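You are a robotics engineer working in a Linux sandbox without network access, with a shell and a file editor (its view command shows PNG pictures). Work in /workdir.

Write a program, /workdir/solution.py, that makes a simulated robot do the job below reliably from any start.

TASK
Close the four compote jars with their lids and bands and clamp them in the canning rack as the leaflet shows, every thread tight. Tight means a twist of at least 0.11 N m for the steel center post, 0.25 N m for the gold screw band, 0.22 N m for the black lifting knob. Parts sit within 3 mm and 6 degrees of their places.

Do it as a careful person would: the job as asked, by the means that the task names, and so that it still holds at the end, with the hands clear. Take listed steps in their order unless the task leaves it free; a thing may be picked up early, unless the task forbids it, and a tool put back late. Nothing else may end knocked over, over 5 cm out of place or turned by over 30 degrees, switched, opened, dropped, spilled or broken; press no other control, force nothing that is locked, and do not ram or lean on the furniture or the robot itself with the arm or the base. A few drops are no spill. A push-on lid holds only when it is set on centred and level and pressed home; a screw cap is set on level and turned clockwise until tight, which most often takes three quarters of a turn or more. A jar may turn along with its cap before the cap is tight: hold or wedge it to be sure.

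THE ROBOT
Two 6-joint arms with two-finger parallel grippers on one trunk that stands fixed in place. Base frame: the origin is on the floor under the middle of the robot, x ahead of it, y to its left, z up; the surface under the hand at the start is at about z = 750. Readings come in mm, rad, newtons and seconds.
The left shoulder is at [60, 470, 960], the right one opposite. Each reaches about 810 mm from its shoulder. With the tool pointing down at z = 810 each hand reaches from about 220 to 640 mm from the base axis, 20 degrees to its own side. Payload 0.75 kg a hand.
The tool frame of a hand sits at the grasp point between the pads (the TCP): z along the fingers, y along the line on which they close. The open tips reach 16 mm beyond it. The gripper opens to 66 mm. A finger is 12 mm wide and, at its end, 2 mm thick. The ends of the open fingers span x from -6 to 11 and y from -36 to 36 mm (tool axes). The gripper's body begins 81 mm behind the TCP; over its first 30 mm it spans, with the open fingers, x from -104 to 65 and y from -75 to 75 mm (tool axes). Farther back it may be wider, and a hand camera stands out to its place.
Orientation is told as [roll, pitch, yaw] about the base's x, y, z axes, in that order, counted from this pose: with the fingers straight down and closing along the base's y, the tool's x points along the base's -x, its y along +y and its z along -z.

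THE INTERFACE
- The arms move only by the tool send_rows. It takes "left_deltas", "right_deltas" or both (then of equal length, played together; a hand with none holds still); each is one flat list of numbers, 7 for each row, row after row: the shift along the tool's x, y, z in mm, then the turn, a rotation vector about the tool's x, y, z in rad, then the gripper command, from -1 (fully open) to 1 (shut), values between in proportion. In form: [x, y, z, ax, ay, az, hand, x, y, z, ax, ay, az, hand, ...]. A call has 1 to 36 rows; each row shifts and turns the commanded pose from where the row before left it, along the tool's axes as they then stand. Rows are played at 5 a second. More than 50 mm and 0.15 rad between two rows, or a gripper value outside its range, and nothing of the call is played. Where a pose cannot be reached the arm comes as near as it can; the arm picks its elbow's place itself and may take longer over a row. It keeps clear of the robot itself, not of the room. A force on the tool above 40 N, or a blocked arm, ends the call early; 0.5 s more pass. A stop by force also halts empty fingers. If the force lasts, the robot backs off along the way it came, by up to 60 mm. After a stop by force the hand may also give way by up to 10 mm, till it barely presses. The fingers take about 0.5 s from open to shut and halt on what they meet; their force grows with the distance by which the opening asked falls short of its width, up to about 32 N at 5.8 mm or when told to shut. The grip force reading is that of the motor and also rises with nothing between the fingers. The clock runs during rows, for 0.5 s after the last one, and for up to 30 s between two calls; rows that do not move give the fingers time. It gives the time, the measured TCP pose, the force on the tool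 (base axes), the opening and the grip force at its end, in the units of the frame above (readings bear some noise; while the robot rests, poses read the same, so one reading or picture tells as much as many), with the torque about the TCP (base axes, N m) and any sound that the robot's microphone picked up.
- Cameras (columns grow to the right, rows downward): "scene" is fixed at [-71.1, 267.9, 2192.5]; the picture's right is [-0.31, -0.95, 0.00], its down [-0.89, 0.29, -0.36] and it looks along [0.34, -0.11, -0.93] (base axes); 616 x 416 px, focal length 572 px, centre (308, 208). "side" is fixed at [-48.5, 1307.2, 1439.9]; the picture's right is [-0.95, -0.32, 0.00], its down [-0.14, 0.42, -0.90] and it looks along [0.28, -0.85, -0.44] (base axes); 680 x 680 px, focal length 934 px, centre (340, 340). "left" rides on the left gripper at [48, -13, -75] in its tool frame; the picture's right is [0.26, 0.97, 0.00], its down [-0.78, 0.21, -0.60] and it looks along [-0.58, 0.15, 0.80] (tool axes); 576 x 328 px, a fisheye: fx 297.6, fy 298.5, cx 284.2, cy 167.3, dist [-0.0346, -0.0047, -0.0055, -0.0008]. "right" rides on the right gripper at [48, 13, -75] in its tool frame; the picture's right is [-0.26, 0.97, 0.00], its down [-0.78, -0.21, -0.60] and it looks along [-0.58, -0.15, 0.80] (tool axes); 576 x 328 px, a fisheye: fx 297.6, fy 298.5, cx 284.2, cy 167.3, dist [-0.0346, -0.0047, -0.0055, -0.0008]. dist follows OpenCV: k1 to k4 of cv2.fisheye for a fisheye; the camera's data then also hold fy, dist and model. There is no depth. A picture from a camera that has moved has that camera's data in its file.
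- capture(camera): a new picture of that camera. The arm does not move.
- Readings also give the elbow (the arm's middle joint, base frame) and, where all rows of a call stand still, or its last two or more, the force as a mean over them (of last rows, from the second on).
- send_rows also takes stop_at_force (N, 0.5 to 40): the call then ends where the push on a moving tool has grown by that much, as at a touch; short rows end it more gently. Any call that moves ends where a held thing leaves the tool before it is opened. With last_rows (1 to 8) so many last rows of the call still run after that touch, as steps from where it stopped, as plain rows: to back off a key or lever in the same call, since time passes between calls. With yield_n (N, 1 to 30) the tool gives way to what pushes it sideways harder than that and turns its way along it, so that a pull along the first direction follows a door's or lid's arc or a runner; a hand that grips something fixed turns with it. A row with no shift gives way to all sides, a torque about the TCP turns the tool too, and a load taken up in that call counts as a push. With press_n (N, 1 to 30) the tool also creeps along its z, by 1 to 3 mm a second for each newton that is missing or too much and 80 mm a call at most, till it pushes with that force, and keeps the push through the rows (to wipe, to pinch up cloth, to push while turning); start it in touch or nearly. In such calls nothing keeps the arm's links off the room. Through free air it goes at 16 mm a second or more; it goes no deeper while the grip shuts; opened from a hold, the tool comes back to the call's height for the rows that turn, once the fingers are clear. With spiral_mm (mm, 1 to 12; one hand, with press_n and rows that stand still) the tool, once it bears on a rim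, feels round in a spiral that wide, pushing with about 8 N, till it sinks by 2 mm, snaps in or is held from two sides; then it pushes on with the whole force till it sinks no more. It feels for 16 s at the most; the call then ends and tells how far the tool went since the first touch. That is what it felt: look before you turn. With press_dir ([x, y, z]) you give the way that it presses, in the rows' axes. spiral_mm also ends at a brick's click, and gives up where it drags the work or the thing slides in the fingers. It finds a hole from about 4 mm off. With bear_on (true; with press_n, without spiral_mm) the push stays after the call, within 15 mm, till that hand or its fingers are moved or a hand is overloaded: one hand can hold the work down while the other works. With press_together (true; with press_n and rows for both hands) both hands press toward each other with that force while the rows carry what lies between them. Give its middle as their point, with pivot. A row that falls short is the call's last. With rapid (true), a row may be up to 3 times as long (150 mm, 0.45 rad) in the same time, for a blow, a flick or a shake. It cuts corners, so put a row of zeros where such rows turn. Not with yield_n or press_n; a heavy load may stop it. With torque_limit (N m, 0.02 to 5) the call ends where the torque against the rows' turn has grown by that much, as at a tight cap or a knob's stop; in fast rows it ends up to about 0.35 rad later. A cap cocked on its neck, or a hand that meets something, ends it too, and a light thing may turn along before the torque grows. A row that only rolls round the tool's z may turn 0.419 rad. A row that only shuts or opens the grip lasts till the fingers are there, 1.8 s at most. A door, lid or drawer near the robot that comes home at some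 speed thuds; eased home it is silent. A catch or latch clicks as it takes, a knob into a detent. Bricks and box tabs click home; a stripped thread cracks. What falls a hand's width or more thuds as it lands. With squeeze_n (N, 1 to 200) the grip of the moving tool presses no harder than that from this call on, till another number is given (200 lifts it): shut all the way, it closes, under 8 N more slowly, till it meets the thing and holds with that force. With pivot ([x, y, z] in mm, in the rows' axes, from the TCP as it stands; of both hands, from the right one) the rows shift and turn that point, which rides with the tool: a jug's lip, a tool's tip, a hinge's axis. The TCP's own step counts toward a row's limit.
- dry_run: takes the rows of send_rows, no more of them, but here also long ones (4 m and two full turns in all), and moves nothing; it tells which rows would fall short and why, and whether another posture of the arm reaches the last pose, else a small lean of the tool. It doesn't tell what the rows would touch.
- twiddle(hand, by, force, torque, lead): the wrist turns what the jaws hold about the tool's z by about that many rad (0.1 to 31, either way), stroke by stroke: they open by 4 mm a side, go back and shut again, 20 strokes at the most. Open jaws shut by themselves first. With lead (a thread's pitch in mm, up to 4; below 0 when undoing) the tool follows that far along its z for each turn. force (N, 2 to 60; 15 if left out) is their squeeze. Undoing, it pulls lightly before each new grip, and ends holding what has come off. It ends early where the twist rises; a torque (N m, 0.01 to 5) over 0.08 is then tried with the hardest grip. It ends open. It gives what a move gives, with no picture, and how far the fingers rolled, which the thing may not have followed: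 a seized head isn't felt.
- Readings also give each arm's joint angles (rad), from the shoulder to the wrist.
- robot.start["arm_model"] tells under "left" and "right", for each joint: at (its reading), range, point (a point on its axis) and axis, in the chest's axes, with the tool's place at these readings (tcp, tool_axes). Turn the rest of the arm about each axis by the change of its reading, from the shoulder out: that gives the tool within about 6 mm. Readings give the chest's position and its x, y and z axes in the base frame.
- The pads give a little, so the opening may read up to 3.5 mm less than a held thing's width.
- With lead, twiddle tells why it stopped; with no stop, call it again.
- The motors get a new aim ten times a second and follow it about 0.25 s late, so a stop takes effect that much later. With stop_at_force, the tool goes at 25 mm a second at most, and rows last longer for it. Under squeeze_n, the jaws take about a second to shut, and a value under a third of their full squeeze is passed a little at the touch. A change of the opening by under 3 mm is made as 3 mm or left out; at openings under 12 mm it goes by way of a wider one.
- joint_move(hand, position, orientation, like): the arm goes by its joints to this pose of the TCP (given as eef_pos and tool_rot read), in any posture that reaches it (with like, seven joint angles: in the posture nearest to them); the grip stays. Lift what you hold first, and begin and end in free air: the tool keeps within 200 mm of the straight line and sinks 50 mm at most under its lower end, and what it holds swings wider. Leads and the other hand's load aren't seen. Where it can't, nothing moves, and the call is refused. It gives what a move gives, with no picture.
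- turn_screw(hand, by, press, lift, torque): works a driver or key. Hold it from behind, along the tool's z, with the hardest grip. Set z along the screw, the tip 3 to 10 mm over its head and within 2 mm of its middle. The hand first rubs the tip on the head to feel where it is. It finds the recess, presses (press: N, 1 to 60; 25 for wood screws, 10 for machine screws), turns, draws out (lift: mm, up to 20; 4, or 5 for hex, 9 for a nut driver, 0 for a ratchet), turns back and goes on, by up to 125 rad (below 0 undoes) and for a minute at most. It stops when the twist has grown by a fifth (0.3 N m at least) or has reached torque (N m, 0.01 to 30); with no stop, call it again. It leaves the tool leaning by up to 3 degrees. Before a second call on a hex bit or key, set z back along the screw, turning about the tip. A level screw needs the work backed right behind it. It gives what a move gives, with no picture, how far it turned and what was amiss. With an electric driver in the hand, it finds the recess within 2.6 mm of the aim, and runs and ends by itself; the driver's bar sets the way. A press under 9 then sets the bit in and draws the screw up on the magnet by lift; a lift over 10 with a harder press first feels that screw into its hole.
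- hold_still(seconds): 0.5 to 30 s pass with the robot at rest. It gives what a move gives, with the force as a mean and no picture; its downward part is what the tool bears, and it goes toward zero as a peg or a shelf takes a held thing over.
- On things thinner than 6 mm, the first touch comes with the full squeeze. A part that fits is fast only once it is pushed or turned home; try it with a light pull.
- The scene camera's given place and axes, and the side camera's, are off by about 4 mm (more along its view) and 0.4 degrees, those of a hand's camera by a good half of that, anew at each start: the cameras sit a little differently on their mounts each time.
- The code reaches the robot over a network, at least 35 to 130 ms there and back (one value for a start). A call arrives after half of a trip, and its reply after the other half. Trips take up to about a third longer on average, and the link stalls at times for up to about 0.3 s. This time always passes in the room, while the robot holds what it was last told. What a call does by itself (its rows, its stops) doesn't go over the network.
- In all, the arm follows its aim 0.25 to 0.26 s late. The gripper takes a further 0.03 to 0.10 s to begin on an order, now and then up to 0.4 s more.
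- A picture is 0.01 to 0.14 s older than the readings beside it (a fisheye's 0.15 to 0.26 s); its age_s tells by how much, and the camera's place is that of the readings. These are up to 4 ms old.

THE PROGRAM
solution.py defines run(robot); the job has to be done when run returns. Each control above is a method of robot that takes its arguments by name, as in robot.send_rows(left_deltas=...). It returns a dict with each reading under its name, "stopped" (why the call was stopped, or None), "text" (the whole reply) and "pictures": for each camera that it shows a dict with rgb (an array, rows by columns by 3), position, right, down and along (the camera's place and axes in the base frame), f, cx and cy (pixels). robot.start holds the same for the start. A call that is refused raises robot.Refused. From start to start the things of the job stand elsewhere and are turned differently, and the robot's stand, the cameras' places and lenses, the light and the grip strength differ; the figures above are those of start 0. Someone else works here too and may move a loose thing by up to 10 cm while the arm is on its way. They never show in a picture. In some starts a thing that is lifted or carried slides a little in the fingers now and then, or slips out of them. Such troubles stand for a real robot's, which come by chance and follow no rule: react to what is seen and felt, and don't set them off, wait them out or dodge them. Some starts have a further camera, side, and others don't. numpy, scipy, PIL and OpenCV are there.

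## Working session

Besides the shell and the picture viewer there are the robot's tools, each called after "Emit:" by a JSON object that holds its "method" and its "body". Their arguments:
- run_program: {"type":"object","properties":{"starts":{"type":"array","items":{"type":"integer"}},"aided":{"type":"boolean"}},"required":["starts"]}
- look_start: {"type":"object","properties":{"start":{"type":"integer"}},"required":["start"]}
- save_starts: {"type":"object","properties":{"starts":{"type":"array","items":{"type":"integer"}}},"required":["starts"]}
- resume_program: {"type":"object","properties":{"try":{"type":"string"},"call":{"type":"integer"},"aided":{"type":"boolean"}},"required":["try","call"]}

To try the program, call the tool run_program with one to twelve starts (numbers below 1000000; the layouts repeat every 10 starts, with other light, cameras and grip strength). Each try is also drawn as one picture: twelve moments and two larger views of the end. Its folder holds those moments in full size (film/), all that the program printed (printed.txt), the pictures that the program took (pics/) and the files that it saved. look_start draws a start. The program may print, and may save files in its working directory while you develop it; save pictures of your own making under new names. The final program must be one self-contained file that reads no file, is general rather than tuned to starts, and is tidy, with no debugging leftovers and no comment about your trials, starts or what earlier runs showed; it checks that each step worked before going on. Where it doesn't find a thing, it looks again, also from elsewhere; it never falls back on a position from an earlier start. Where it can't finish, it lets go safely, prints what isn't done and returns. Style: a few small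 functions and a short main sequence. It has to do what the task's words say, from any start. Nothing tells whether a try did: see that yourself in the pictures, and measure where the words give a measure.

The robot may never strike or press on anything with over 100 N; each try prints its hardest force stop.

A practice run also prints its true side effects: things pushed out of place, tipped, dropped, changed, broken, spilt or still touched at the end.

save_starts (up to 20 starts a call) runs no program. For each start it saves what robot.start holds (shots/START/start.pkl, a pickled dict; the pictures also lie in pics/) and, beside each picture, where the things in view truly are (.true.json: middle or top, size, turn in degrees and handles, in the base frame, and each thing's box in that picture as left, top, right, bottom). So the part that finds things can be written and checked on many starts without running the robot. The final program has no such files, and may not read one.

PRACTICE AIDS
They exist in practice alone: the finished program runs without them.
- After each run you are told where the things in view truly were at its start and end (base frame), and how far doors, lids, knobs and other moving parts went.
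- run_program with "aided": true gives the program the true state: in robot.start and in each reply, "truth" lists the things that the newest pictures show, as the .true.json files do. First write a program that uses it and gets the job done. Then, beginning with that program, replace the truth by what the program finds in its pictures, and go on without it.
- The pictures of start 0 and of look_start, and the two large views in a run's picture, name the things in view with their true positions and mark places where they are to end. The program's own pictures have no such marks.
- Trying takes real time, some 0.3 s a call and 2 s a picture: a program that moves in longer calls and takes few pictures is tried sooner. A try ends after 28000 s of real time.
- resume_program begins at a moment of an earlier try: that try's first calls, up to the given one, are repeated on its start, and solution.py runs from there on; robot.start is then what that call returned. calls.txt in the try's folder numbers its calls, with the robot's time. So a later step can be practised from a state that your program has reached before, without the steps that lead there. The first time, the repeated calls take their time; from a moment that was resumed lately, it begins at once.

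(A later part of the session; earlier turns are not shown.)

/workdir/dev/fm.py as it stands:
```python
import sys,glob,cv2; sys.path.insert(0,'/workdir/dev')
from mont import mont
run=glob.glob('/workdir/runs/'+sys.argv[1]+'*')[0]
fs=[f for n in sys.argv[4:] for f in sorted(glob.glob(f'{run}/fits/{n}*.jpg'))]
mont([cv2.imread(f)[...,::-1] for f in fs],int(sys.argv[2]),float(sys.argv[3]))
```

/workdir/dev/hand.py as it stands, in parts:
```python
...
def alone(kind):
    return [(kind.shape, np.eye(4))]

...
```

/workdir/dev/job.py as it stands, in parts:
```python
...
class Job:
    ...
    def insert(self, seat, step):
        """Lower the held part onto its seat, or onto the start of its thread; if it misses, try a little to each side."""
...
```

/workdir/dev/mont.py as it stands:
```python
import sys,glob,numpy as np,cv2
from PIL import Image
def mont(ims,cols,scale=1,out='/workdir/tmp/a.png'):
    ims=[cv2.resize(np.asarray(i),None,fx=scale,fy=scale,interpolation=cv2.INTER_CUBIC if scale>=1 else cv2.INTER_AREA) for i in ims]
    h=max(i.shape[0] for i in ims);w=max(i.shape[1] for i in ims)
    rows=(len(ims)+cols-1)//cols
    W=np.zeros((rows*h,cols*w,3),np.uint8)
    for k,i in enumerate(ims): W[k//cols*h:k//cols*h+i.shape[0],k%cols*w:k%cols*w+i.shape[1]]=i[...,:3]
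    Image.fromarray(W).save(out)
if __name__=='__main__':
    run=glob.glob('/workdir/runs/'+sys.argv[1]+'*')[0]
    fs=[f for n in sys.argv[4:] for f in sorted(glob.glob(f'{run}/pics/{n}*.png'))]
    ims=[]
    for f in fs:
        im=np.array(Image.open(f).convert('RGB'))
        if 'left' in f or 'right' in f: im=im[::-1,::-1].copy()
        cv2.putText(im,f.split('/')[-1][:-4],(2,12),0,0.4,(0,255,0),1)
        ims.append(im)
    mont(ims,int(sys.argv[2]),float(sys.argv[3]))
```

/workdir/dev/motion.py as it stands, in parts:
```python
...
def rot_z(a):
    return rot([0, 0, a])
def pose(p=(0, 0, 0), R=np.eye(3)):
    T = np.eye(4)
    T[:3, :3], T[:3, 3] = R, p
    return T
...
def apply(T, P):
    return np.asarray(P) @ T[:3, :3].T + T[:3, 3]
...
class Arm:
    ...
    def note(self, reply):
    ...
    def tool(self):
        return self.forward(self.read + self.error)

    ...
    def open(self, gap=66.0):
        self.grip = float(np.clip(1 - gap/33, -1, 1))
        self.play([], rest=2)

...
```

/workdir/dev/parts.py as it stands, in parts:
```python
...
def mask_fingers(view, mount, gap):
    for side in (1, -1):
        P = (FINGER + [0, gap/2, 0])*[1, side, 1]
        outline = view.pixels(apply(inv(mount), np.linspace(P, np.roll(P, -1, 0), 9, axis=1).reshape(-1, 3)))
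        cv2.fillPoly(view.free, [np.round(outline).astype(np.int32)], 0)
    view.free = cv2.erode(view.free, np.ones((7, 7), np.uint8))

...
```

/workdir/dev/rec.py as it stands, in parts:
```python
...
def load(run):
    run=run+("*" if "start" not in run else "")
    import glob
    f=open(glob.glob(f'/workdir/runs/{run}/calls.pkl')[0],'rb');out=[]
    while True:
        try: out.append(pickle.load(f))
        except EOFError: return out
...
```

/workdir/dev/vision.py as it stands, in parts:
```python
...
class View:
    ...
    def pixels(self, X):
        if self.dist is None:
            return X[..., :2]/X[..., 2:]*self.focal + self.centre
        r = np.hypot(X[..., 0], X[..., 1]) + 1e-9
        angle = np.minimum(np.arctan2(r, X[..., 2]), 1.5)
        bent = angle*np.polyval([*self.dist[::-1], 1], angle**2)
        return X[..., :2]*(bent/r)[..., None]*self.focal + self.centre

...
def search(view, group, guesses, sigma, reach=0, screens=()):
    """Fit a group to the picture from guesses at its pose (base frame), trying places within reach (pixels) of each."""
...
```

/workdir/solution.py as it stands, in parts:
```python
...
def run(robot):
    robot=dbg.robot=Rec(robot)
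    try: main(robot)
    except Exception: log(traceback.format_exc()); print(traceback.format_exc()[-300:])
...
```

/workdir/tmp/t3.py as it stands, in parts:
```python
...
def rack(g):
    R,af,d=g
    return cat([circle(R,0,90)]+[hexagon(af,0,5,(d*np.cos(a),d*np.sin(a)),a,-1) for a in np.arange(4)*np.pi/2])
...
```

```bash
cd /workdir; sed -n 331,620p runs/010_start14/log.txt | cut -c1-200 | grep -v "    roll" | head -230
```

```text
[473]   rack [-0.20 -0.05 -0.01 0.01 0.09 0.09] 0.61 153 at [458.9 -149.4 761.8] [-0.22 0.19 3.92]
[473]   sighted lid [-0.39 -0.23 2.59 -0.05 -0.55 0.00] 0.69 56
[473] === fit lid t=800
[474] travel right [300.0 -620.0 1020.0] safe 916.73 err [-0.21 -1.31 6.10] None
[475] survey plate(541,345)0.56 band(544,-256)0.64 band(452,-274)0.63 band(456,-356)0.58 band(548,-390)0.54 lid(375,-260)0.67 lid(300,-24)0.52 lid(304,-194)0.51 collar(306,-100)0.58 knob(611,-283)0.39
[476] travel right [304.4 -194.0 836.0] safe 820.30 err [1.88 1.13 0.74] None
[477]   upright lid [304.4 -193.1 762.6] 0.44 36
[477]   tilted [309.5 -192.6 758.9] [-0.41 -0.05 0.91] 0.75 56
[477] move aside lid right [306.6 -192.9 765.3] to [350.1 -330.1] tilt 24.47
[478] travel right [307.7 -192.8 810.8] safe 818.80 err [0.40 -0.36 -0.28] None
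[479]   again [0.68 -0.18 0.77] 0.78 47
[484]   gripped True 42.90 [-3.05 1.13 19.1] [-0.30 -0.40 3.80]
[485] travel right [354.6 -327.6 802.6] safe 823.80 err [0.61 0.62 0.93] None
[486]   held [0.80 0.06 0.10 0.18 0.74 -0.00] 1.00 45 at [-2.27 0.03 19.3] gap 42.90
[488]   set down [0.34 0.36 1.50] [-3.90 -2.10 11.5]
[492] travel right [350.1 -330.1 836.0] safe 815.00 err [-0.22 -0.75 2.15] None
[493]   upright lid [349.9 -330.3 763.5] 0.80 65
[494] travel right [350.5 -329.9 812.9] safe 815.58 err [0.40 0.03 0.85] None
[495]   again [0.19 0.11 -0.20] 0.84 68
[501]   gripped True 42.90 [0.84 -0.18 21.4] [2.20 0.30 0.20]
[501]   span [None] room 8.25
[502] travel right [456.2 -96.5 871.0] safe 925.53 err [-3.59 0.98 -3.21] None
[503]   held [0.39 0.19 0.38 -0.71 -0.10 -0.00] 0.83 52 at [0.40 -0.04 21.0] gap 42.90
[503]   rack [1.00 -0.33 -0.97 -0.04 -0.05 0.41] 0.63 339 at [460.0 -149.7 760.9] [-0.25 0.14 4.33]
[508]   lined up True [-0.28 0.86 12.6 0.08 0.40 0.01]
[509]   held [0.22 0.08 -0.28 0.16 -0.40 0.00] 0.83 52 at [0.17 -0.09 21.3] gap 42.90
[509]   rack [0.10 0.39 -0.10 0.09 -0.19 0.10] 0.64 340 at [460.0 -149.3 760.8] [-0.16 -0.05 4.43]
[523]   lined up False [-0.92 1.49 10.7 0.70 0.75 0.00]
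[524]   enter 5.50 [0.14 -0.37 4.77 -0.02 0.42 -0.01] [-1.60 -2.20 0.30]
[525]   enter 3 [0.05 -0.47 3.74 -0.10 0.39 -0.01] [-2.20 -1.70 3.80]
[526]   press [0.10 -0.30 3.38 -0.00 0.37 0.01] [1.90 0.90 12.6]
[530]   rack [-0.32 -0.20 0.17 0.01 -0.14 0.08] 0.56 403 at [459.7 -149.5 760.9] [-0.14 -0.20 4.52]
[530]   sighted lid [0.56 -0.35 3.15 0.23 -0.96 -0.00] 0.70 57
[530] === fit lid t=912
[531] travel right [300.0 -620.0 1020.0] safe 915.77 err [-0.74 -0.13 7.19] None
[532] survey plate(541,345)0.56 band(544,-256)0.64 band(452,-274)0.63 band(456,-356)0.58 band(548,-390)0.54 lid(375,-260)0.67 lid(300,-24)0.52 collar(306,-100)0.59 knob(611,-283)0.39
[533] travel right [374.6 -260.1 836.0] safe 820.30 err [-0.01 -0.88 1.73] None
[534]   upright lid [374.2 -257.4 763.9] 0.79 64
[535] travel right [374.8 -257.0 813.4] safe 820.30 err [0.59 -1.04 -0.77] None
[536]   again [-0.16 -0.04 -0.41] 0.82 66
[540]   gripped True 43.20 [0.10 -0.22 20.6] [1.00 -0.20 5.40]
[540]   span [None] room 17.30
[541] travel right [406.7 -153.5 869.3] safe 924.57 err [-2.60 2.73 -1.42] None
[542]   held [0.22 0.08 0.07 -0.54 0.40 -0.00] 0.77 49 at [-0.13 -0.06 20.5] gap 43.20
[542]   rack [0.29 1.10 -0.12 0.24 0.17 -0.13] 0.61 343 at [459.9 -148.4 760.8] [0.09 -0.02 4.39]
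[543]   lined up True [-0.97 -0.10 12.2 -0.06 0.12 0.14]
[544]   held [0.23 0.03 -0.31 -0.12 -0.43 -0.00] 0.80 51 at [-0.34 -0.15 20.8] gap 43.20
[544]   rack [0.02 -0.01 -0.22 0.03 -0.07 0.09] 0.59 335 at [460.0 -148.4 760.6] [0.13 -0.09 4.48]
[547]   lined up True [0.10 -0.27 8.81 -0.28 0.02 -0.08]
[548]   enter 5.50 [0.11 -0.11 5.92 -0.34 0.04 -0.05] [-0.90 -1.10 0.80]
[549]   enter 3 [-0.14 -0.41 3.98 -0.48 0.08 -0.04] [-0.30 0.50 1.40]
[550]   press [-0.07 -0.21 3.86 -0.42 0.05 -0.04] [0.00 -0.70 8.10]
[552]   held [-0.15 -0.12 0.27 0.50 0.40 -0.00] 0.84 54 at [-0.15 -0.17 20.5] gap 43.20
[552]   rack [0.23 0.71 0.16 0.17 -0.17 -0.29] 0.53 303 at [460.1 -147.7 760.8] [0.30 -0.26 4.19]
[558]   lined up True [-0.08 0.38 9.27 0.02 0.18 -0.30]
[559]   enter 5.50 [0.30 -0.61 4.27 -0.49 0.12 0.03] [-1.70 -2.50 0.70]
[560]   enter 3 [0.41 -0.08 4.15 -0.37 0.09 0.06] [-1.80 -2.50 4.50]
[561]   press [0.47 0.15 3.95 -0.29 0.06 0.07] [-0.40 -0.90 12.1]
[563]   held [0.11 0.11 -0.23 -0.37 -0.03 0.00] 0.81 52 at [-0.30 -0.13 20.8] gap 43.20
[563]   rack [-0.21 -0.68 0.17 -0.20 0.16 0.30] 0.53 297 at [460.0 -148.4 760.9] [0.10 -0.11 4.49]
[566]   lined up True [-0.04 0.20 9.17 0.31 0.01 0.00]
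[567]   enter 5.50 [-0.97 -1.45 3.78 -0.27 0.27 -0.16] [-2.60 -2.40 0.20]
[568]   enter 3 [-0.97 -0.91 3.59 -0.15 0.22 -0.16] [-0.60 -0.40 2.70]
[569]   press [-0.83 -0.91 3.51 -0.17 0.15 -0.13] [-0.70 -1.00 10.5]
[573]   rack [-0.23 -0.21 0.23 -0.01 -0.02 -0.01] 0.52 402 at [459.8 -148.6 761.2] [0.09 -0.13 4.49]
[573]   sighted lid [0.66 -0.08 3.43 -0.34 -0.80 0.00] 0.60 49
[573] === fit lid t=1024
[574] travel right [300.0 -620.0 1020.0] safe 915.98 err [-1.55 0.67 5.06] None
[575] survey plate(543,345)0.56 band(544,-256)0.64 band(452,-274)0.63 band(456,-356)0.57 band(548,-390)0.53 lid(300,-24)0.52 collar(306,-100)0.59 knob(611,-283)0.39
[576] travel right [300.4 -23.6 836.0] safe 915.98 err [-1.83 -0.08 -0.76] None
[577]   upright lid [300.7 -25.0 761.7] 0.40 32
[577]   tilted [305.4 -23.7 757.5] [-0.36 -0.09 0.93] 0.74 55
[577] move aside lid right [302.9 -24.3 764.0] to [350.2 -16.6] tilt 21.85
[578] travel right [304.2 -24.0 808.7] safe 816.71 err [-2.68 -0.09 -2.89] None
[579]   again [-0.79 -0.73 0.91] 0.72 43
[583]   gripped True 43.30 [-1.67 0.86 20.0] [-1.20 -3.20 3.30]
[584] travel right [356.2 -17.4 803.1] safe 823.80 err [0.81 -1.33 0.27] None
[585]   held [0.18 0.08 0.45 0.57 1.76 0.00] 0.98 44 at [-1.33 -0.03 19.6] gap 43.30
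[587]   set down [0.01 0.18 2.79] [-2.20 -4.60 12.0]
[591] travel right [350.2 -16.6 836.0] safe 815.00 err [-0.93 -2.71 -11.9] None
[592]   upright lid [349.9 -17.4 763.8] 0.79 64
[593] travel right [350.3 -16.7 813.3] safe 815.85 err [0.65 0.02 2.47] None
[594]   again [0.03 0.32 0.13] 0.79 65
[605]   gripped True 43.00 [0.72 -0.37 22.4] [0.90 -0.70 0.60]
[605]   span [None] room 7.70
[606] travel right [464.3 -202.4 871.5] safe 925.16 err [1.13 1.05 1.33] None
[607]   held [0.11 0.39 0.19 0.45 0.40 -0.00] 0.77 49 at [0.33 0.08 22.2] gap 43.00
[607]   rack [-0.23 0.39 -0.47 0.25 -0.01 -0.29] 0.60 213 at [459.5 -148.2 760.7] [0.35 -0.14 4.19]
[608]   lined up True [0.64 -0.07 11.4 0.03 -0.08 0.41]
[609]   held [0.05 0.07 -0.11 -0.56 -0.22 0.00] 0.82 53 at [0.24 0.07 22.3] gap 43.00
[609]   rack [-0.21 -0.16 0.06 0.00 0.06 0.08] 0.50 162 at [459.3 -148.4 760.7] [0.35 -0.08 4.27]
[618]   lined up True [-0.23 0.24 9.49 0.25 0.13 -0.38]
[619]   enter 5.50 [-0.13 -0.01 6.33 0.08 -0.00 -0.09] [-2.50 -0.40 0.40]
[620]   enter 3 [0.04 -0.25 3.92 -0.06 -0.11 -0.10] [-3.10 -1.20 1.80]
[621]   press [0.05 -0.26 3.83 -0.07 -0.12 0.02] [2.00 1.20 10.6]
[623]   held [-0.03 0.03 -0.06 -0.25 -0.18 0.00] 0.82 53 at [0.24 0.12 22.4] gap 42.90
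[623]   rack [0.41 0.11 0.15 0.06 -0.19 -0.06] 0.51 166 at [459.7 -148.3 760.9] [0.41 -0.26 4.21]
[625]   lined up True [-0.10 -0.44 10.0 -0.10 0.38 0.07]
[626]   enter 5.50 [-0.78 0.37 7.12 0.08 0.51 0.07] [-0.40 0.00 0.40]
[627]   enter 3 [-0.06 -0.26 4.06 -0.20 0.28 0.05] [-1.80 -1.00 2.40]
[628]   press [-0.11 0.02 3.98 -0.16 0.31 0.04] [-1.00 -1.80 6.40]
[630]   held [0.06 -0.04 -0.04 -0.00 0.22 -0.00] 0.86 56 at [0.24 0.04 22.4] gap 42.90
[630]   rack [-0.10 -0.05 -0.07 -0.03 -0.03 -0.00] 0.51 165 at [459.6 -148.3 760.8] [0.38 -0.29 4.20]
[639]   lined up True [-0.31 0.09 8.55 -0.17 0.28 -0.01]
[640]   enter 5.50 [0.10 -0.64 5.56 -0.44 0.07 -0.05] [-2.70 -0.30 0.00]
[641]   enter 3 [-0.21 -0.27 4.94 -0.36 0.14 -0.05] [-1.40 0.50 1.00]
[642]   press [0.10 -0.45 3.83 -0.45 0.05 -0.02] [-0.50 1.10 4.10]
[643]   press [0.06 -0.34 3.79 -0.44 0.07 -0.02] [0.70 1.80 8.10]
[647]   rack [-0.05 0.05 0.01 -0.11 0.12 -0.08] 0.59 194 at [459.6 -148.3 760.8] [0.27 -0.18 4.12]
[647]   sighted lid [0.22 0.57 3.94 0.62 -0.70 0.00] 0.78 62
[647] === fit band t=1162
[648] travel right [300.0 -620.0 1020.0] safe 915.66 err [-0.17 0.22 7.99] None
[649] survey plate(543,345)0.56 band(544,-256)0.64 band(452,-274)0.63 band(456,-356)0.57 band(548,-390)0.53 collar(306,-100)0.60 knob(611,-283)0.39
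[650] travel right [455.9 -356.1 842.3] safe 820.30 err [-1.44 0.02 2.13] None
[651]   upright band [455.3 -351.2 761.5] 0.96 143
[652] travel right [455.9 -351.0 812.1] safe 820.30 err [2.34 -1.02 0.67] None
[653]   again [-0.00 -0.08 0.79] 0.93 138
[658]   gripped True 51.40 [-1.56 -0.18 21.2] [-0.90 -0.40 1.80]
[658]   span (np.float64(-0.4000000000000079), np.float64(1.5499999999999852)) room 3.04
[659] travel right [511.7 -146.0 878.2] safe 926.46 err [-3.03 0.87 -3.24] None
[660]   held [-1.32 -0.33 0.20 -0.63 0.06 -0.00] 0.79 97 at [-0.20 0.02 21.0] gap 51.40
[660]   rack [-0.38 -1.62 -0.34 -0.31 0.10 0.70] 0.58 179 at [459.3 -149.9 760.5] [-0.04 -0.09 4.83]
[667]   lined up True [-0.74 -0.66 24.7 -0.02 0.19 0.18]
[668]   held [-0.03 0.02 0.02 0.21 0.07 -0.00] 0.84 102 at [-0.18 0.05 21.0] gap 51.40
[668]   rack [0.34 -0.14 0.40 0.01 0.01 -0.03] 0.54 152 at [459.6 -150.0 760.9] [-0.03 -0.09 4.80]
[672]   lined up True [0.11 -0.16 23.3 0.20 -0.01 -0.10]
[673]   enter 19.50 [-1.08 0.01 18.5 0.22 0.51 -0.07] [-2.60 -2.00 -0.20]
[674]   enter 17 [-1.55 0.03 16.5 0.25 0.72 -0.08] [-3.70 -2.30 0.80]
[675]   down [-0.43 -0.02 9.58 0.25 0.72 -0.04] [-1.80 -1.40 1.10]
[676]   down [-0.86 0.14 9.20 0.04 -0.15 -0.09] [4.10 3.40 -0.20]
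[677]   press [-0.97 0.09 9.10 0.04 -0.13 -0.10] [2.20 1.20 10.1]
[679]   held [0.42 0.03 0.03 0.22 -1.91 -0.00] 0.81 99 at [-0.60 -0.03 20.9] gap 51.40
[679]   rack [-0.06 -0.15 -0.29 -0.05 0.00 0.00] 0.45 127 at [459.6 -150.2 760.6] [-0.08 -0.09 4.80]
[693]   lined up False [-0.26 -0.34 23.2 -0.20 0.16 -0.11]
[694]   enter 19.50 [0.17 0.15 18.9 -0.01 0.18 -0.17] [-1.90 0.00 -0.80]
[695]   enter 17 [-0.43 0.26 15.6 0.07 0.49 0.23] [-2.60 -3.30 -1.10]
[696]   down [-0.20 0.18 9.80 -0.19 0.74 0.29] [-6.30 -3.10 1.10]
[697]   down [-0.91 0.28 9.59 -0.29 0.09 0.19] [6.70 5.90 0.40]
[698]   press [-0.64 -0.03 9.09 -0.59 -0.06 0.25] [-1.90 -0.70 10.7]
[700]   held [0.01 0.05 0.21 0.35 0.06 -0.00] 0.80 97 at [-0.61 0.02 20.7] gap 51.40
[700]   rack [0.10 0.28 -0.01 0.11 0.04 0.01] 0.53 152 at [459.7 -149.9 760.6] [0.03 -0.04 4.82]
[705]   lined up True [0.02 0.20 22.5 0.25 0.15 0.13]
[706]   enter 19.50 [0.08 0.14 21.7 0.23 0.16 -0.13] [-0.10 -0.20 0.50]
[707]   enter 17 [-1.67 0.56 16.0 0.35 0.87 -0.12] [-4.40 -2.20 -0.80]
[708]   down [-1.50 0.44 10.1 0.38 1.06 -0.13] [-2.00 -1.40 -0.20]
[709]   down [-2.19 0.69 9.74 0.23 0.08 -0.11] [3.90 4.00 -0.40]
[710]   press [-2.25 1.20 9.24 0.20 -0.02 -0.03] [5.90 4.80 12.8]
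[712]   held [-0.02 -0.03 0.29 -0.24 -0.22 -0.00] 0.81 99 at [-0.56 -0.01 20.4] gap 51.40
[712]   rack [-0.30 0.28 -0.14 -0.00 -0.04 -0.05] 0.50 141 at [459.4 -149.6 760.5] [0.03 -0.09 4.77]
[719]   lined up True [0.25 0.26 22.5 0.12 -0.15 0.14]
[720]   enter 19.50 [-0.52 -0.74 21.4 0.02 0.14 -0.24] [-5.60 -4.60 0.30]
[721]   enter 17 [-1.28 -0.70 17.4 0.21 0.49 -0.04] [-3.00 -3.30 -1.30]
[722]   down [-1.33 -1.04 10.0 0.29 0.88 0.12] [-5.20 -4.40 -0.60]
[723]   down [-1.06 -0.91 9.93 0.23 0.85 -0.16] [-4.70 -3.70 5.90]
[724]   press [-1.56 -0.57 9.53 0.13 0.73 -0.24] [-1.70 -1.60 8.50]
[726]   held [0.13 -0.05 0.17 -0.15 -0.84 -0.00] 0.83 102 at [-0.67 -0.09 20.3] gap 51.40
[726]   rack [0.46 0.29 0.65 0.07 -0.18 1.02] 0.41 122 at [459.8 -149.3 761.1] [0.11 -0.26 5.79]
[727]   lined up True [-0.26 0.06 24.0 0.08 -0.06 0.23]
[728]   enter 19.50 [0.33 -0.70 20.9 0.04 -0.22 -0.22] [-0.10 -0.20 0.00]
[729]   enter 17 [-0.44 -1.25 16.5 -0.00 0.15 -0.14] [-3.50 -2.90 -1.40]
[730]   down [0.08 -1.21 9.70 0.16 0.20 -0.02] [-1.70 -1.60 -0.90]
[731]   down [0.52 -1.48 8.81 0.15 0.12 -0.07] [-4.20 -2.20 4.90]
[732]   press [0.27 -1.20 8.63 0.22 0.03 -0.05] [-0.40 -0.50 8.50]
[733]   press [0.15 -1.25 8.68 0.23 0.14 -0.06] [5.50 3.70 10.0]
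[735]   held [0.02 -0.04 0.05 -0.21 0.03 0.00] 0.84 103 at [-0.67 -0.14 20.2] gap 51.40
[735]   rack [-0.56 -0.48 -0.19 -0.11 0.27 -1.05] 0.49 139 at [459.3 -149.9 760.9] [-0.01 0.00 4.73]
[736]   lined up True [0.45 0.12 23.9 -0.15 -0.32 0.34]
[737]   enter 19.50 [0.38 0.50 19.5 -0.10 -0.08 0.29] [-1.90 -1.30 -1.00]
[738]   enter 17 [0.21 0.64 16.8 -0.07 0.15 0.07] [-1.70 -0.60 -0.20]
[739]   down [0.00 0.95 9.54 0.06 0.46 -0.10] [-4.20 -2.80 -0.50]
[740]   down [0.36 0.91 9.31 0.02 0.39 -0.09] [-4.50 -1.40 5.90]
[741]   press [0.25 1.04 9.05 0.02 0.21 -0.09] [4.80 3.70 12.7]
[743]   held [0.06 -0.06 0.16 -0.17 -0.42 -0.00] 0.81 100 at [-0.70 -0.20 20.1] gap 51.40
[743]   rack [-0.21 -0.01 -0.45 -0.04 0.02 0.11] 0.50 149 at [459.1 -149.9 760.5] [-0.06 0.02 4.85]
[749]   lined up True [-0.05 -0.28 22.9 0.03 0.23 0.06]
[750]   enter 19.50 [-0.46 -1.06 22.1 0.14 0.25 -0.06] [-3.60 -2.10 1.80]
[751]   enter 17 [-0.41 -1.16 21.4 0.24 0.28 -0.10] [1.80 1.40 -0.10]
[752]   down [-0.57 -0.26 16.1 0.30 0.55 0.16] [-4.80 -3.10 -1.90]
[753]   down [0.23 -0.22 13.3 0.28 0.46 0.11] [-2.20 -1.20 -0.30]
[754]   down [0.51 -0.40 10.8 0.30 0.34 0.07] [-0.60 -1.10 1.90]
[755]   down [0.71 -0.53 10.9 0.31 0.48 0.07] [-7.10 -6.50 2.20]
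[756]   press [-0.39 -0.74 9.82 0.39 0.46 -0.13] [2.00 -0.50 12.3]
[758]   held [-0.21 0.00 0.18 0.16 0.45 -0.00] 0.77 95 at [-0.49 -0.14 19.9] gap 51.40
[758]   rack [0.50 0.50 0.94 0.07 -0.12 1.04] 0.46 131 at [459.5 -149.3 761.4] [0.01 -0.09 5.89]
[772]   lined up False [-1.05 -1.83 21.2 -0.28 -0.03 0.03]
[773]   enter 19.50 [-0.59 -2.51 15.9 -0.16 0.05 -0.26] [-2.30 -2.20 -1.70]
[774]   enter 17 [-0.56 -2.62 16.0 -0.16 0.03 -0.19] [2.00 0.30 -4.20]
[775]   down [0.07 -2.74 8.81 -0.05 0.03 -0.31] [-5.20 -5.30 2.80]
[776]   press [-0.33 -2.87 8.48 -0.09 0.23 -0.24] [-3.60 -3.00 7.60]
[787]   stroke 0 False [-0.32 -0.54 6.85 -8.25 0.68 -125.4] 51.50 None
[788]   pull 4.49 [8.50 5.60 -4.80]
[792]   rack [0.00 -0.01 -1.19 -0.07 -0.20 -0.24] 0.44 105 at [459.5 -149.4 760.2] [-0.04 -0.30 5.65]
[792]   sighted band [-0.90 1.73 5.76 -0.59 0.11 0.00] 0.83 120
[799]   gripped True 51.40 [0.30 -0.14 23.0] [2.20 2.30 0.00]
[810]   stroke 1 False [-1.21 2.69 5.96 0.09 -0.47 -114.0] 51.40 None
[814]   rack [-0.42 -0.52 0.98 0.10 0.21 -1.28] 0.49 128 at [459.2 -149.9 761.2] [0.05 -0.08 4.36]
[814]   sighted band [0.26 0.74 4.06 -0.05 -0.08 -0.00] 0.86 128
[819]   gripped True 52.50 [1.40 0.26 22.1] [1.00 0.20 -0.60]
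[830]   stroke 2 False [0.04 0.23 4.25 -0.13 -0.83 -114.4] 52.30 None
[834]   rack [0.25 -0.19 0.06 -0.07 -0.02 0.17] 0.52 120 at [459.4 -150.1 761.3] [-0.02 -0.11 4.54]
[834]   sighted band [-0.20 0.20 2.90 -0.15 -0.27 -0.00] 0.80 117
[844]   gripped True 52.80 [0.76 -0.42 23.5] [2.70 1.20 0.40]
[860]   stroke 3 True [-2.06 2.01 2.26 0.52 0.89 -121.4] 51.70 None
[864]   rack [-0.50 -0.03 -1.36 0.05 -0.10 -0.51] 0.45 281 at [458.9 -150.2 759.9] [0.03 -0.21 4.03]
[864]   sighted band [0.27 0.38 4.84 -0.00 0.82 0.00] 0.68 101
[864] === fit band t=1699
[865] travel right [300.0 -620.0 1020.0] safe 914.71 err [-0.86 0.93 7.29] None
[866] survey plate(541,345)0.56 band(544,-256)0.64 band(452,-274)0.61 band(548,-390)0.54 collar(306,-100)0.60 knob(611,-283)0.41
[867] travel right [451.9 -274.2 842.3] safe 876.21 err [0.29 -0.12 -0.55] None
[868]   upright band [451.9 -271.0 761.3] 0.95 142
[869] travel right [452.2 -270.4 812.0] safe 876.21 err [0.24 -1.84 -0.09] None
[870]   again [-0.30 0.01 0.81] 0.92 137
[875]   gripped True 51.50 [0.06 -0.15 20.9] [-2.50 -0.70 4.50]
[875]   span (np.float64(-1.8500000000000028), np.float64(0.09999999999999032)) room 4.95
[876] travel right [454.5 -96.8 876.8] safe 925.51 err [-4.10 1.97 -0.94] None
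[877]   held [0.21 0.37 -0.12 0.15 -0.17 -0.00] 0.67 83 at [-0.37 -0.06 21.1] gap 51.50
[877]   rack [0.95 0.97 2.17 0.34 0.39 -0.06] 0.48 164 at [459.8 -149.1 762.1] [0.36 0.19 3.96]
[883]   lined up True [1.05 -0.50 26.2 -0.36 -0.20 0.05]
[884]   held [-0.07 -0.02 0.08 -0.00 0.17 0.00] 0.73 90 at [-0.31 -0.01 21.0] gap 51.50
[884]   rack [-0.06 0.07 0.36 -0.45 -0.27 0.30] 0.49 147 at [459.7 -149.1 762.4] [-0.08 -0.09 4.27]
[898]   lined up False [-0.65 -0.88 23.7 0.21 0.06 -0.03]
[899]   enter 19.50 [0.36 -0.82 21.5 0.12 -0.28 -0.06] [1.70 0.80 1.00]
[900]   enter 17 [0.94 -0.79 19.8 0.19 -0.38 -0.06] [-2.40 -1.80 1.00]
[901]   down [2.03 -1.99 19.6 -0.05 -0.61 -0.07] [-2.20 -2.30 4.00]
[902]   press [1.65 -2.06 19.1 -0.04 -0.60 -0.12] [-0.40 0.20 6.20]
[904]   held [0.04 0.09 -0.04 0.16 -0.03 -0.00] 0.80 99 at [-0.41 0.01 21.0] gap 51.50
[904]   rack [0.03 -0.25 0.08 -0.02 0.01 0.01] 0.48 146 at [459.8 -149.3 762.5] [-0.11 -0.08 4.27]
[904]   lined up True [0.19 -0.18 24.8 0.26 0.04 -0.05]
[905]   enter 19.50 [0.93 -1.62 23.3 -0.10 -0.07 -0.10] [-0.80 -0.30 0.70]
[906]   enter 17 [1.04 -0.28 18.4 0.45 0.08 -0.17] [-3.50 -4.20 -0.60]
```

View /workdir/start0/pics/000_side.png

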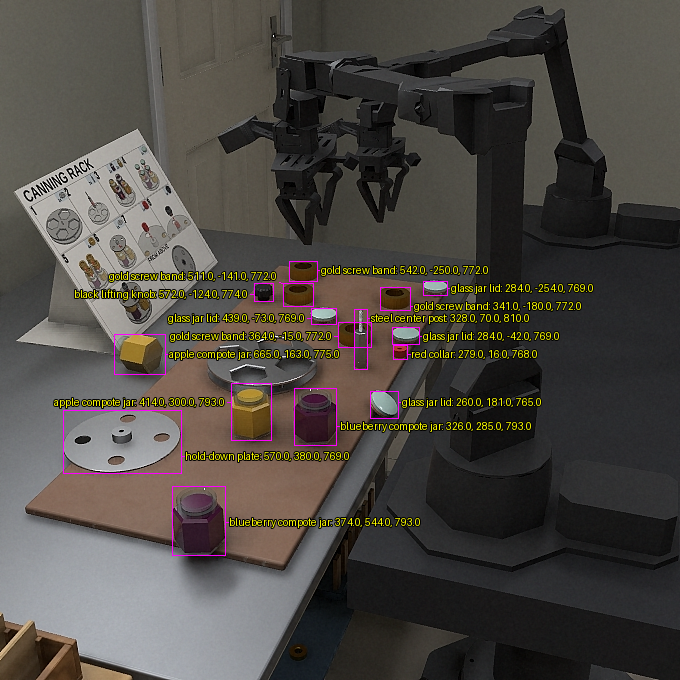

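```bash
cd /workdir; python3 dev/fm.py 010_start14 2 0.62 0440_sight 0446_pre 0473_sight 0463_rack 0668_rack 0864_sight
```

```text
(no output)
```

View /workdir/tmp/a.png

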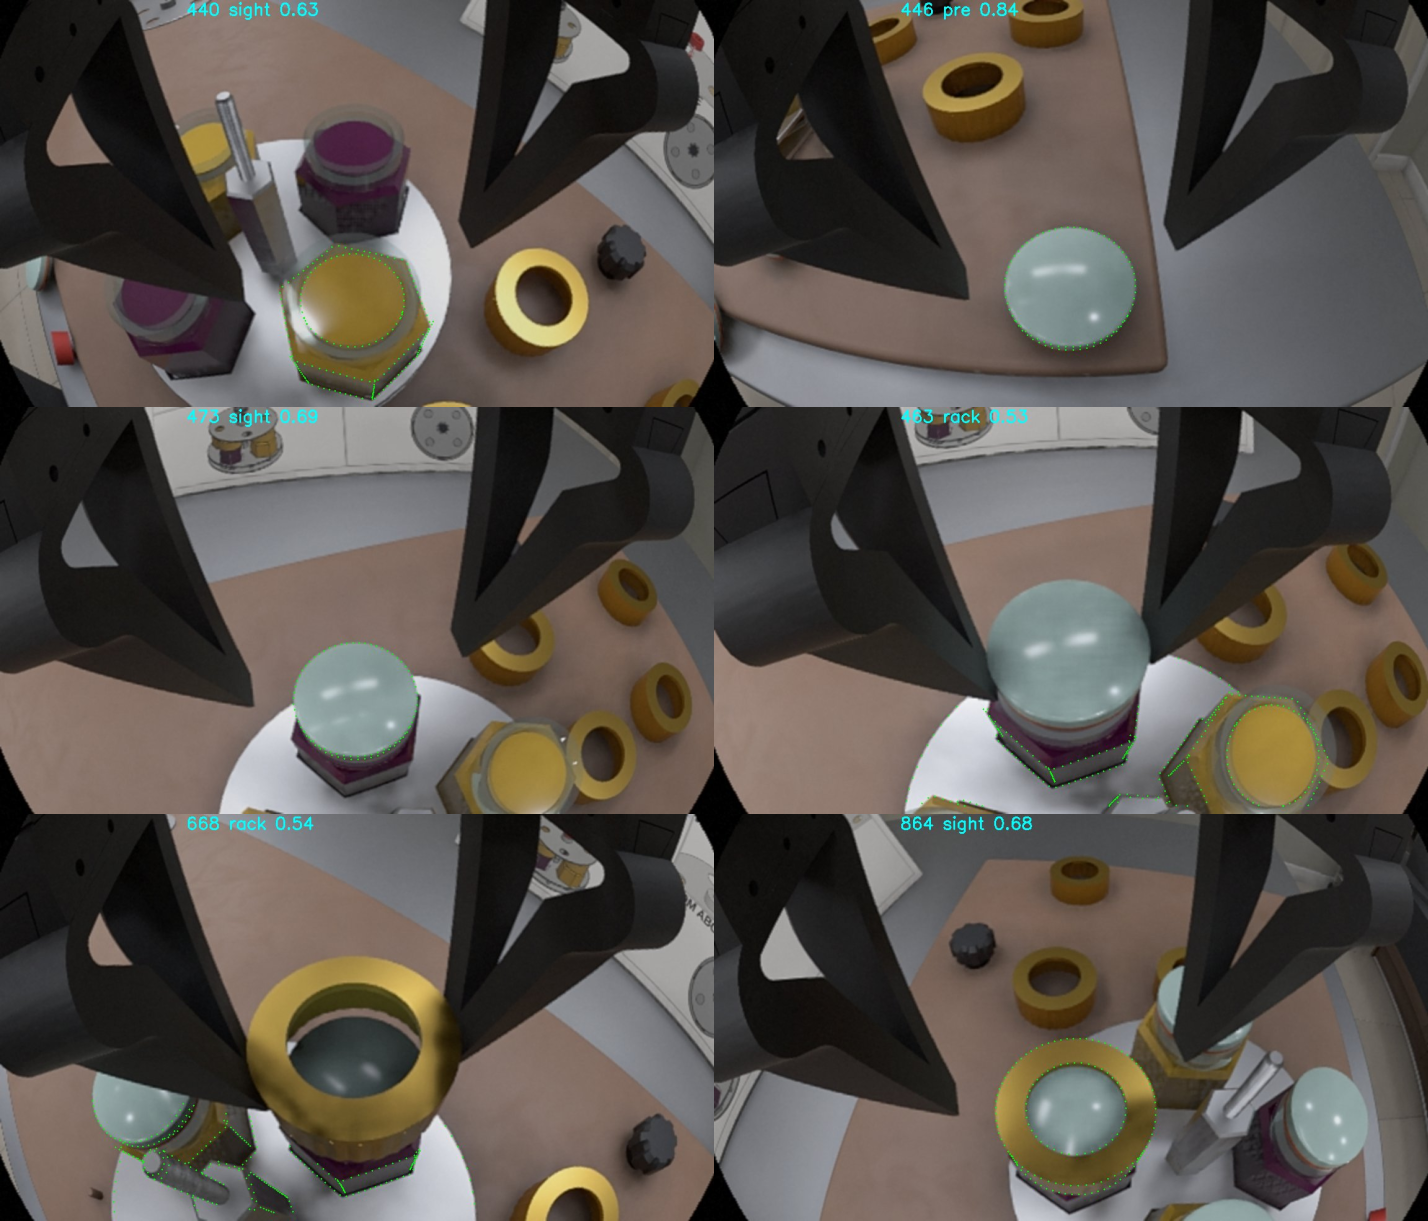

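```bash
cd /workdir; cat > dev/views.py <<'EOF'
"""dev only: calibrated hand-camera views of a run, with the truth beside them"""
import sys; sys.path.insert(0,'/workdir/dev')
from job import *; from rec import load; import pickle,glob,os
def views(run,first=0,last=10**9):
    c=load(run)
    sts={int(os.path.basename(f)[:4]):f for f in glob.glob(f'/workdir/runs/{run}/state/*.pkl')}
    out=[];lastr=c[0][2];cur=None
    for i,(n,k,o,e) in enumerate(c):
        if 'left_eef_pos' in o: lastr=o
        if i in sts: cur=pickle.load(open(sts[i],'rb'))
        if n=='capture' and k['camera']!='scene' and cur is not None and first<=i<=last:
            h=next(h for h in cur.hands if h.side==k['camera']);h.note(lastr)
            v=View(o['pictures'][h.side]);v.tool=h.tool;v.T=h.tool@h.mount;mask_fingers(v,h.mount,h.gap)
            v.i,v.run,v.side,v.gap,v.truth,v.builder=i,run,h.side,h.gap,o.get('truth'),h.side==cur.builder.side
            v.rack=cur.rack.T.copy()
            out.append(v)
    return out
def kindof(name):
    for k in('lid','band','plate','collar','post','knob','jar'):
        if k in name: return k
EOF
cat > tmp/t30.py <<'EOF'
import sys; sys.path.insert(0,'/workdir/dev')
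from views import *
V=views('010_start14',67)
print(len(V)); print(V[20].i,V[20].truth)
import subprocess
print(subprocess.run('head -30 runs/010_start1/log.txt | cut -c1-200; ls runs/010_start1/state',shell=True,capture_output=True,text=True).stdout)
EOF
python3 tmp/t30.py
```

```text
108
304 [{'name': 'apple compote jar', 'centre': [394.0, -10.0, 793.0], 'size': [50.0, 58.0, 62.0], 'yaw': -103.0, 'tilt': 0, 'foot_top_z': [762.0, 824.0]}, {'name': 'glass jar lid', 'centre': [306.0, -27.0, 764.0], 'size': [44.0, 44.0, 14.0], 'yaw': 19.0, 'tilt': 27, 'foot_top_z': [745.0, 783.0]}, {'name': 'blueberry compote jar', 'centre': [428.0, 214.0, 793.0], 'size': [50.0, 58.0, 62.0], 'yaw': -157.0, 'tilt': 0, 'foot_top_z': [762.0, 824.0]}, {'name': 'glass jar lid', 'centre': [375.0, -260.0, 769.0], 'size': [44.0, 44.0, 14.0], 'yaw': 103.0, 'tilt': 0, 'foot_top_z': [762.0, 776.0]}, {'name': 'apple compote jar', 'centre': [333.0, 369.0, 793.0], 'size': [50.0, 58.0, 62.0], 'yaw': -119.0, 'tilt': 0, 'foot_top_z': [762.0, 824.0]}, {'name': 'glass jar lid', 'centre': [347.0, -405.0, 769.0], 'size': [44.0, 44.0, 14.0], 'yaw': 10.0, 'tilt': 0, 'foot_top_z': [762.0, 776.0]}, {'name': 'blueberry compote jar', 'centre': [513.0, -149.0, 798.0], 'size': [50.0, 58.0, 62.0], 'yaw': -57.0, 'tilt': 0, 'foot_top_z': [767.0, 829.0]}, {'name': 'glass jar lid', 'centre': [308.0, -195.0, 764.0], 'size': [44.0, 44.0, 14.0], 'yaw': 170.0, 'tilt': 32, 'foot_top_z': [745.0, 784.0]}, {'name': 'hold-down plate', 'centre': [549.0, 342.0, 769.0], 'size': [156.0, 156.0, 15.0], 'yaw': 90.0, 'tilt': 0, 'foot_top_z': [762.0, 777.0]}, {'name': 'red collar', 'centre': [308.0, -105.0, 762.0], 'size': [22.0, 22.0, 13.0], 'yaw': -155.0, 'tilt': 49, 'foot_top_z': [747.0, 777.0]}, {'name': 'steel center post', 'centre':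 [460.0, -152.0, 830.0], 'size': [21.0, 18.0, 96.0], 'yaw': 68.0, 'tilt': 0, 'foot_top_z': [782.0, 879.0]}, {'name': 'gold screw band', 'centre': [547.0, -388.0, 772.0], 'size': [54.0, 54.0, 21.0], 'yaw': 146.0, 'tilt': 0, 'foot_top_z': [762.0, 783.0]}, {'name': 'gold screw band', 'centre': [452.0, -274.0, 772.0], 'size': [54.0, 54.0, 21.0], 'yaw': 16.0, 'tilt': 0, 'foot_top_z': [762.0, 783.0]}, {'name': 'gold screw band', 'centre': [455.0, -354.0, 772.0], 'size': [54.0, 54.0, 21.0], 'yaw': 1.0, 'tilt': 0, 'foot_top_z': [762.0, 783.0]}, {'name': 'gold screw band', 'centre': [544.0, -257.0, 772.0], 'size': [54.0, 54.0, 21.0], 'yaw': 161.0, 'tilt': 0, 'foot_top_z': [762.0, 783.0]}, {'name': 'black lifting knob', 'centre': [611.0, -285.0, 774.0], 'size': [34.0, 34.0, 25.0], 'yaw': 5.0, 'tilt': 0, 'foot_top_z': [762.0, 787.0]}]
[2] travel left [300.0 620.0 1020.0] safe 815.00 err [-3.06 -2.24 -2.83] None
[4] travel right [300.0 -620.0 1020.0] safe 815.00 err [-5.28 0.63 -2.90] None
[5] survey plate(525,452)0.64 band(428,-100)0.68 band(426,-184)0.66 band(370,-278)0.56 band(288,-318)0.38 lid(300,-165)0.57 lid(509,-279)0.55 lid(549,-197)0.51 lid(262,112)0.40 collar(529,7)0.60 knob(
[6] travel right [427.2 54.2 900.0] safe 825.00 err [-4.93 -1.16 -11.8] None
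[8] travel right [398.5 13.2 900.0] safe 825.00 err [-1.86 1.63 -6.24] None
[10] travel right [427.2 54.2 930.0] safe 825.00 err [-0.88 -0.97 -5.84] None
[12] travel right [444.4 78.8 900.0] safe 825.00 err [-3.21 -4.06 -7.12] None
[13] calibrated right [-1.12 -0.23 0.12 2.82 -1.00 -0.39] [473.8 130.4 -0.01] rms 1.25 mount [43.2 12.5 -73.9]
[14] travel right [300.0 -620.0 1020.0] safe 825.00 err [6.77 -7.37 14.3] None
[15] travel left [460.7 136.8 900.0] safe 862.00 err [-4.73 -0.81 -9.18] None
[17] travel left [422.2 168.7 900.0] safe 818.30 err [0.57 1.57 -9.46] None
[19] travel left [460.7 136.8 930.0] safe 818.30 err [1.60 1.49 0.78] None
[21] travel left [483.7 117.6 900.0] safe 818.30 err [0.12 1.52 -0.69] None
[22] calibrated left [0.40 0.02 -0.16 -3.00 -0.89 -2.71] [468.6 124.2 -0.01] rms 0.57 mount [48.4 -11.2 -75.3]
[24] travel left [300.0 620.0 1020.0] safe 862.00 err [0.52 -0.18 6.71] None
[25] survey plate(517,453)0.64 band(420,-99)0.68 band(418,-183)0.65 band(362,-277)0.57 band(280,-317)0.38 lid(293,-165)0.57 lid(501,-279)0.54 lid(542,-197)0.51 lid(255,112)0.40 collar(522,7)0.60 knob(
[25] === fit post t=55
[26] survey plate(517,453)0.64 band(420,-99)0.68 band(418,-183)0.65 band(362,-277)0.57 band(280,-317)0.38 lid(293,-165)0.57 lid(501,-279)0.55 lid(542,-197)0.52 lid(255,112)0.39 collar(522,7)0.60 knob(
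[27] travel left [323.4 66.1 918.0] safe 896.00 err [-0.25 -1.27 5.27] None
[28]   upright post [327.6 65.8 762.5] 0.68 102
[29] travel left [328.6 65.3 888.5] safe 896.55 err [0.64 4.23 -3.63] None
[30]   again [-0.02 0.15 -0.26] 0.71 106
[34]   gripped True 17.50 [0.97 -0.19 49.7] [-1.30 0.20 5.60]
[34]   span (np.float64(-2.65), np.float64(2.6499999999999813)) room 88.39
[35] travel left [468.5 124.6 860.9] safe 850.21 err [0.51 0.06 -0.80] None
[36]   held [0.64 -0.59 -0.11 -0.38 0.10 -0.28] 0.56 67 at [0.13 -0.25 49.8] gap 17.50
[36]   rack [0.10 -0.15 0.62 -0.01 -0.02 -0.02] 1.00 155 at [468.7 124.0 762.6] [-0.01 -0.02 -0.58]
[41]   lined up True [0.35 0.53 13.4 0.01 0.27 -0.02]
[42]   held [-0.07 0.07 -0.13 0.11 0.23 -0.49] 0.57 68 at [0.22 -0.23 49.9] gap 17.50
[42]   rack [-0.07 0.27 0.06 0.09 0.04 0.03] 1.00 147 at [468.7 124.3 762.7] [0.07 0.02 -0.55]
0025_post.pkl
0025_prepared.pkl
0177_jar.pkl
0215_jar.pkl
0255_jar.pkl
0299_jar.pkl
0338_lid.pkl
0389_lid.pkl
0544_lid.pkl
0629_lid.pkl
```

```bash
cd /workdir; cat > tmp/t31.py <<'EOF'
import sys; sys.path.insert(0,'/workdir/dev')
from views import *
from mont import mont
FOOT={'jar':(762,767),'lid':(762,823),'band':(762,818.7),'post':(762,782.2),'knob':(762,),'collar':(762,),'plate':(762,)}
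items={k:[] for k in FOOT}
for run,first in (('010_start14',67),('010_start1',25)):
    for v in views(run,first):
        T=[t for t in v.truth if t['tilt']<2]
        rest=[]
        for t in T:
            k=kindof(t['name']);z=[f for f in FOOT[k] if abs(f-t['foot_top_z'][0])<1.2]
            rest.append((k,t,z))
        for k,t,z in rest:
            if not z: continue
            W=pose([*t['centre'][:2],z[0]],rot_z(np.radians(t['yaw'])))
            c=apply(inv(v.T)@W,[0,0,KINDS[k].height])
            if norm(c)>190 or c[2]<0.75*norm(c): continue
            if norm(apply(inv(v.tool)@W,[0,0,KINDS[k].height])-[0,0,5])<22 and v.gap<56 and abs(v.gap-KINDS[k].width)<4: continue
            # skip when covered
            if any(norm(np.subtract(u['centre'],t['centre'])[:2])<30 and u['centre'][2]>t['centre'][2] for u in v.truth): continue
            guesses=[W@pose(R=rot_z(a)) for a in ((0,np.pi/6) if k in('jar','post') else (0,np.pi/4) if k=='plate' else (0,))]
            f=search(v,alone(KINDS[k]),guesses,[6,6,.05,.001,.001,.1],25)
            if f.share>.6*KINDS[k].clear and f.count>35 and norm(f.T[:2,3]-W[:2,3])<14:
                items[k].append((v,f.T,W,f.share))
for k in items: print(k,len(items[k]),np.mean([i[3] for i in items[k]]) if items[k] else 0)
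for k in items:
    for i in items[k]: i[0].edge_maps=None
pickle.dump(items,open('tmp/items.pkl','wb'))
ims=[]
for k in('lid','jar'):
    L=sorted(items[k],key=lambda m:norm(m[1][:3,3]-m[0].T[:3,3]))
    for v,T,W,s in [m for m in L if m[2][2,3]<763][:12:3]+[m for m in L if m[2][2,3]>763][:16:4]:
        h=60 if k=='lid' else 75
        c=np.round(v.pixels(apply(inv(v.T)@T,[0,0,KINDS[k].height*.6]))).astype(int)
        im=np.pad(v.rgb,((h,h),(h,h),(0,0)))[c[1]:c[1]+2*h,c[0]:c[0]+2*h][::-1,::-1]
        ims.append(cv2.resize((255*(im/255.)**.7).astype(np.uint8),(360,360),interpolation=cv2.INTER_CUBIC))
mont(ims,4,1)
EOF
time python3 tmp/t31.py
```

```text
jar 78 0.5792662262261196
lid 99 0.6727178929928052
band 23 0.9235489953610824
post 67 0.5675105388593992
knob 0 0
collar 10 0.8876623376623376
plate 0 0
real	0m32.728s
user	0m24.471s
sys	0m3.324s
```

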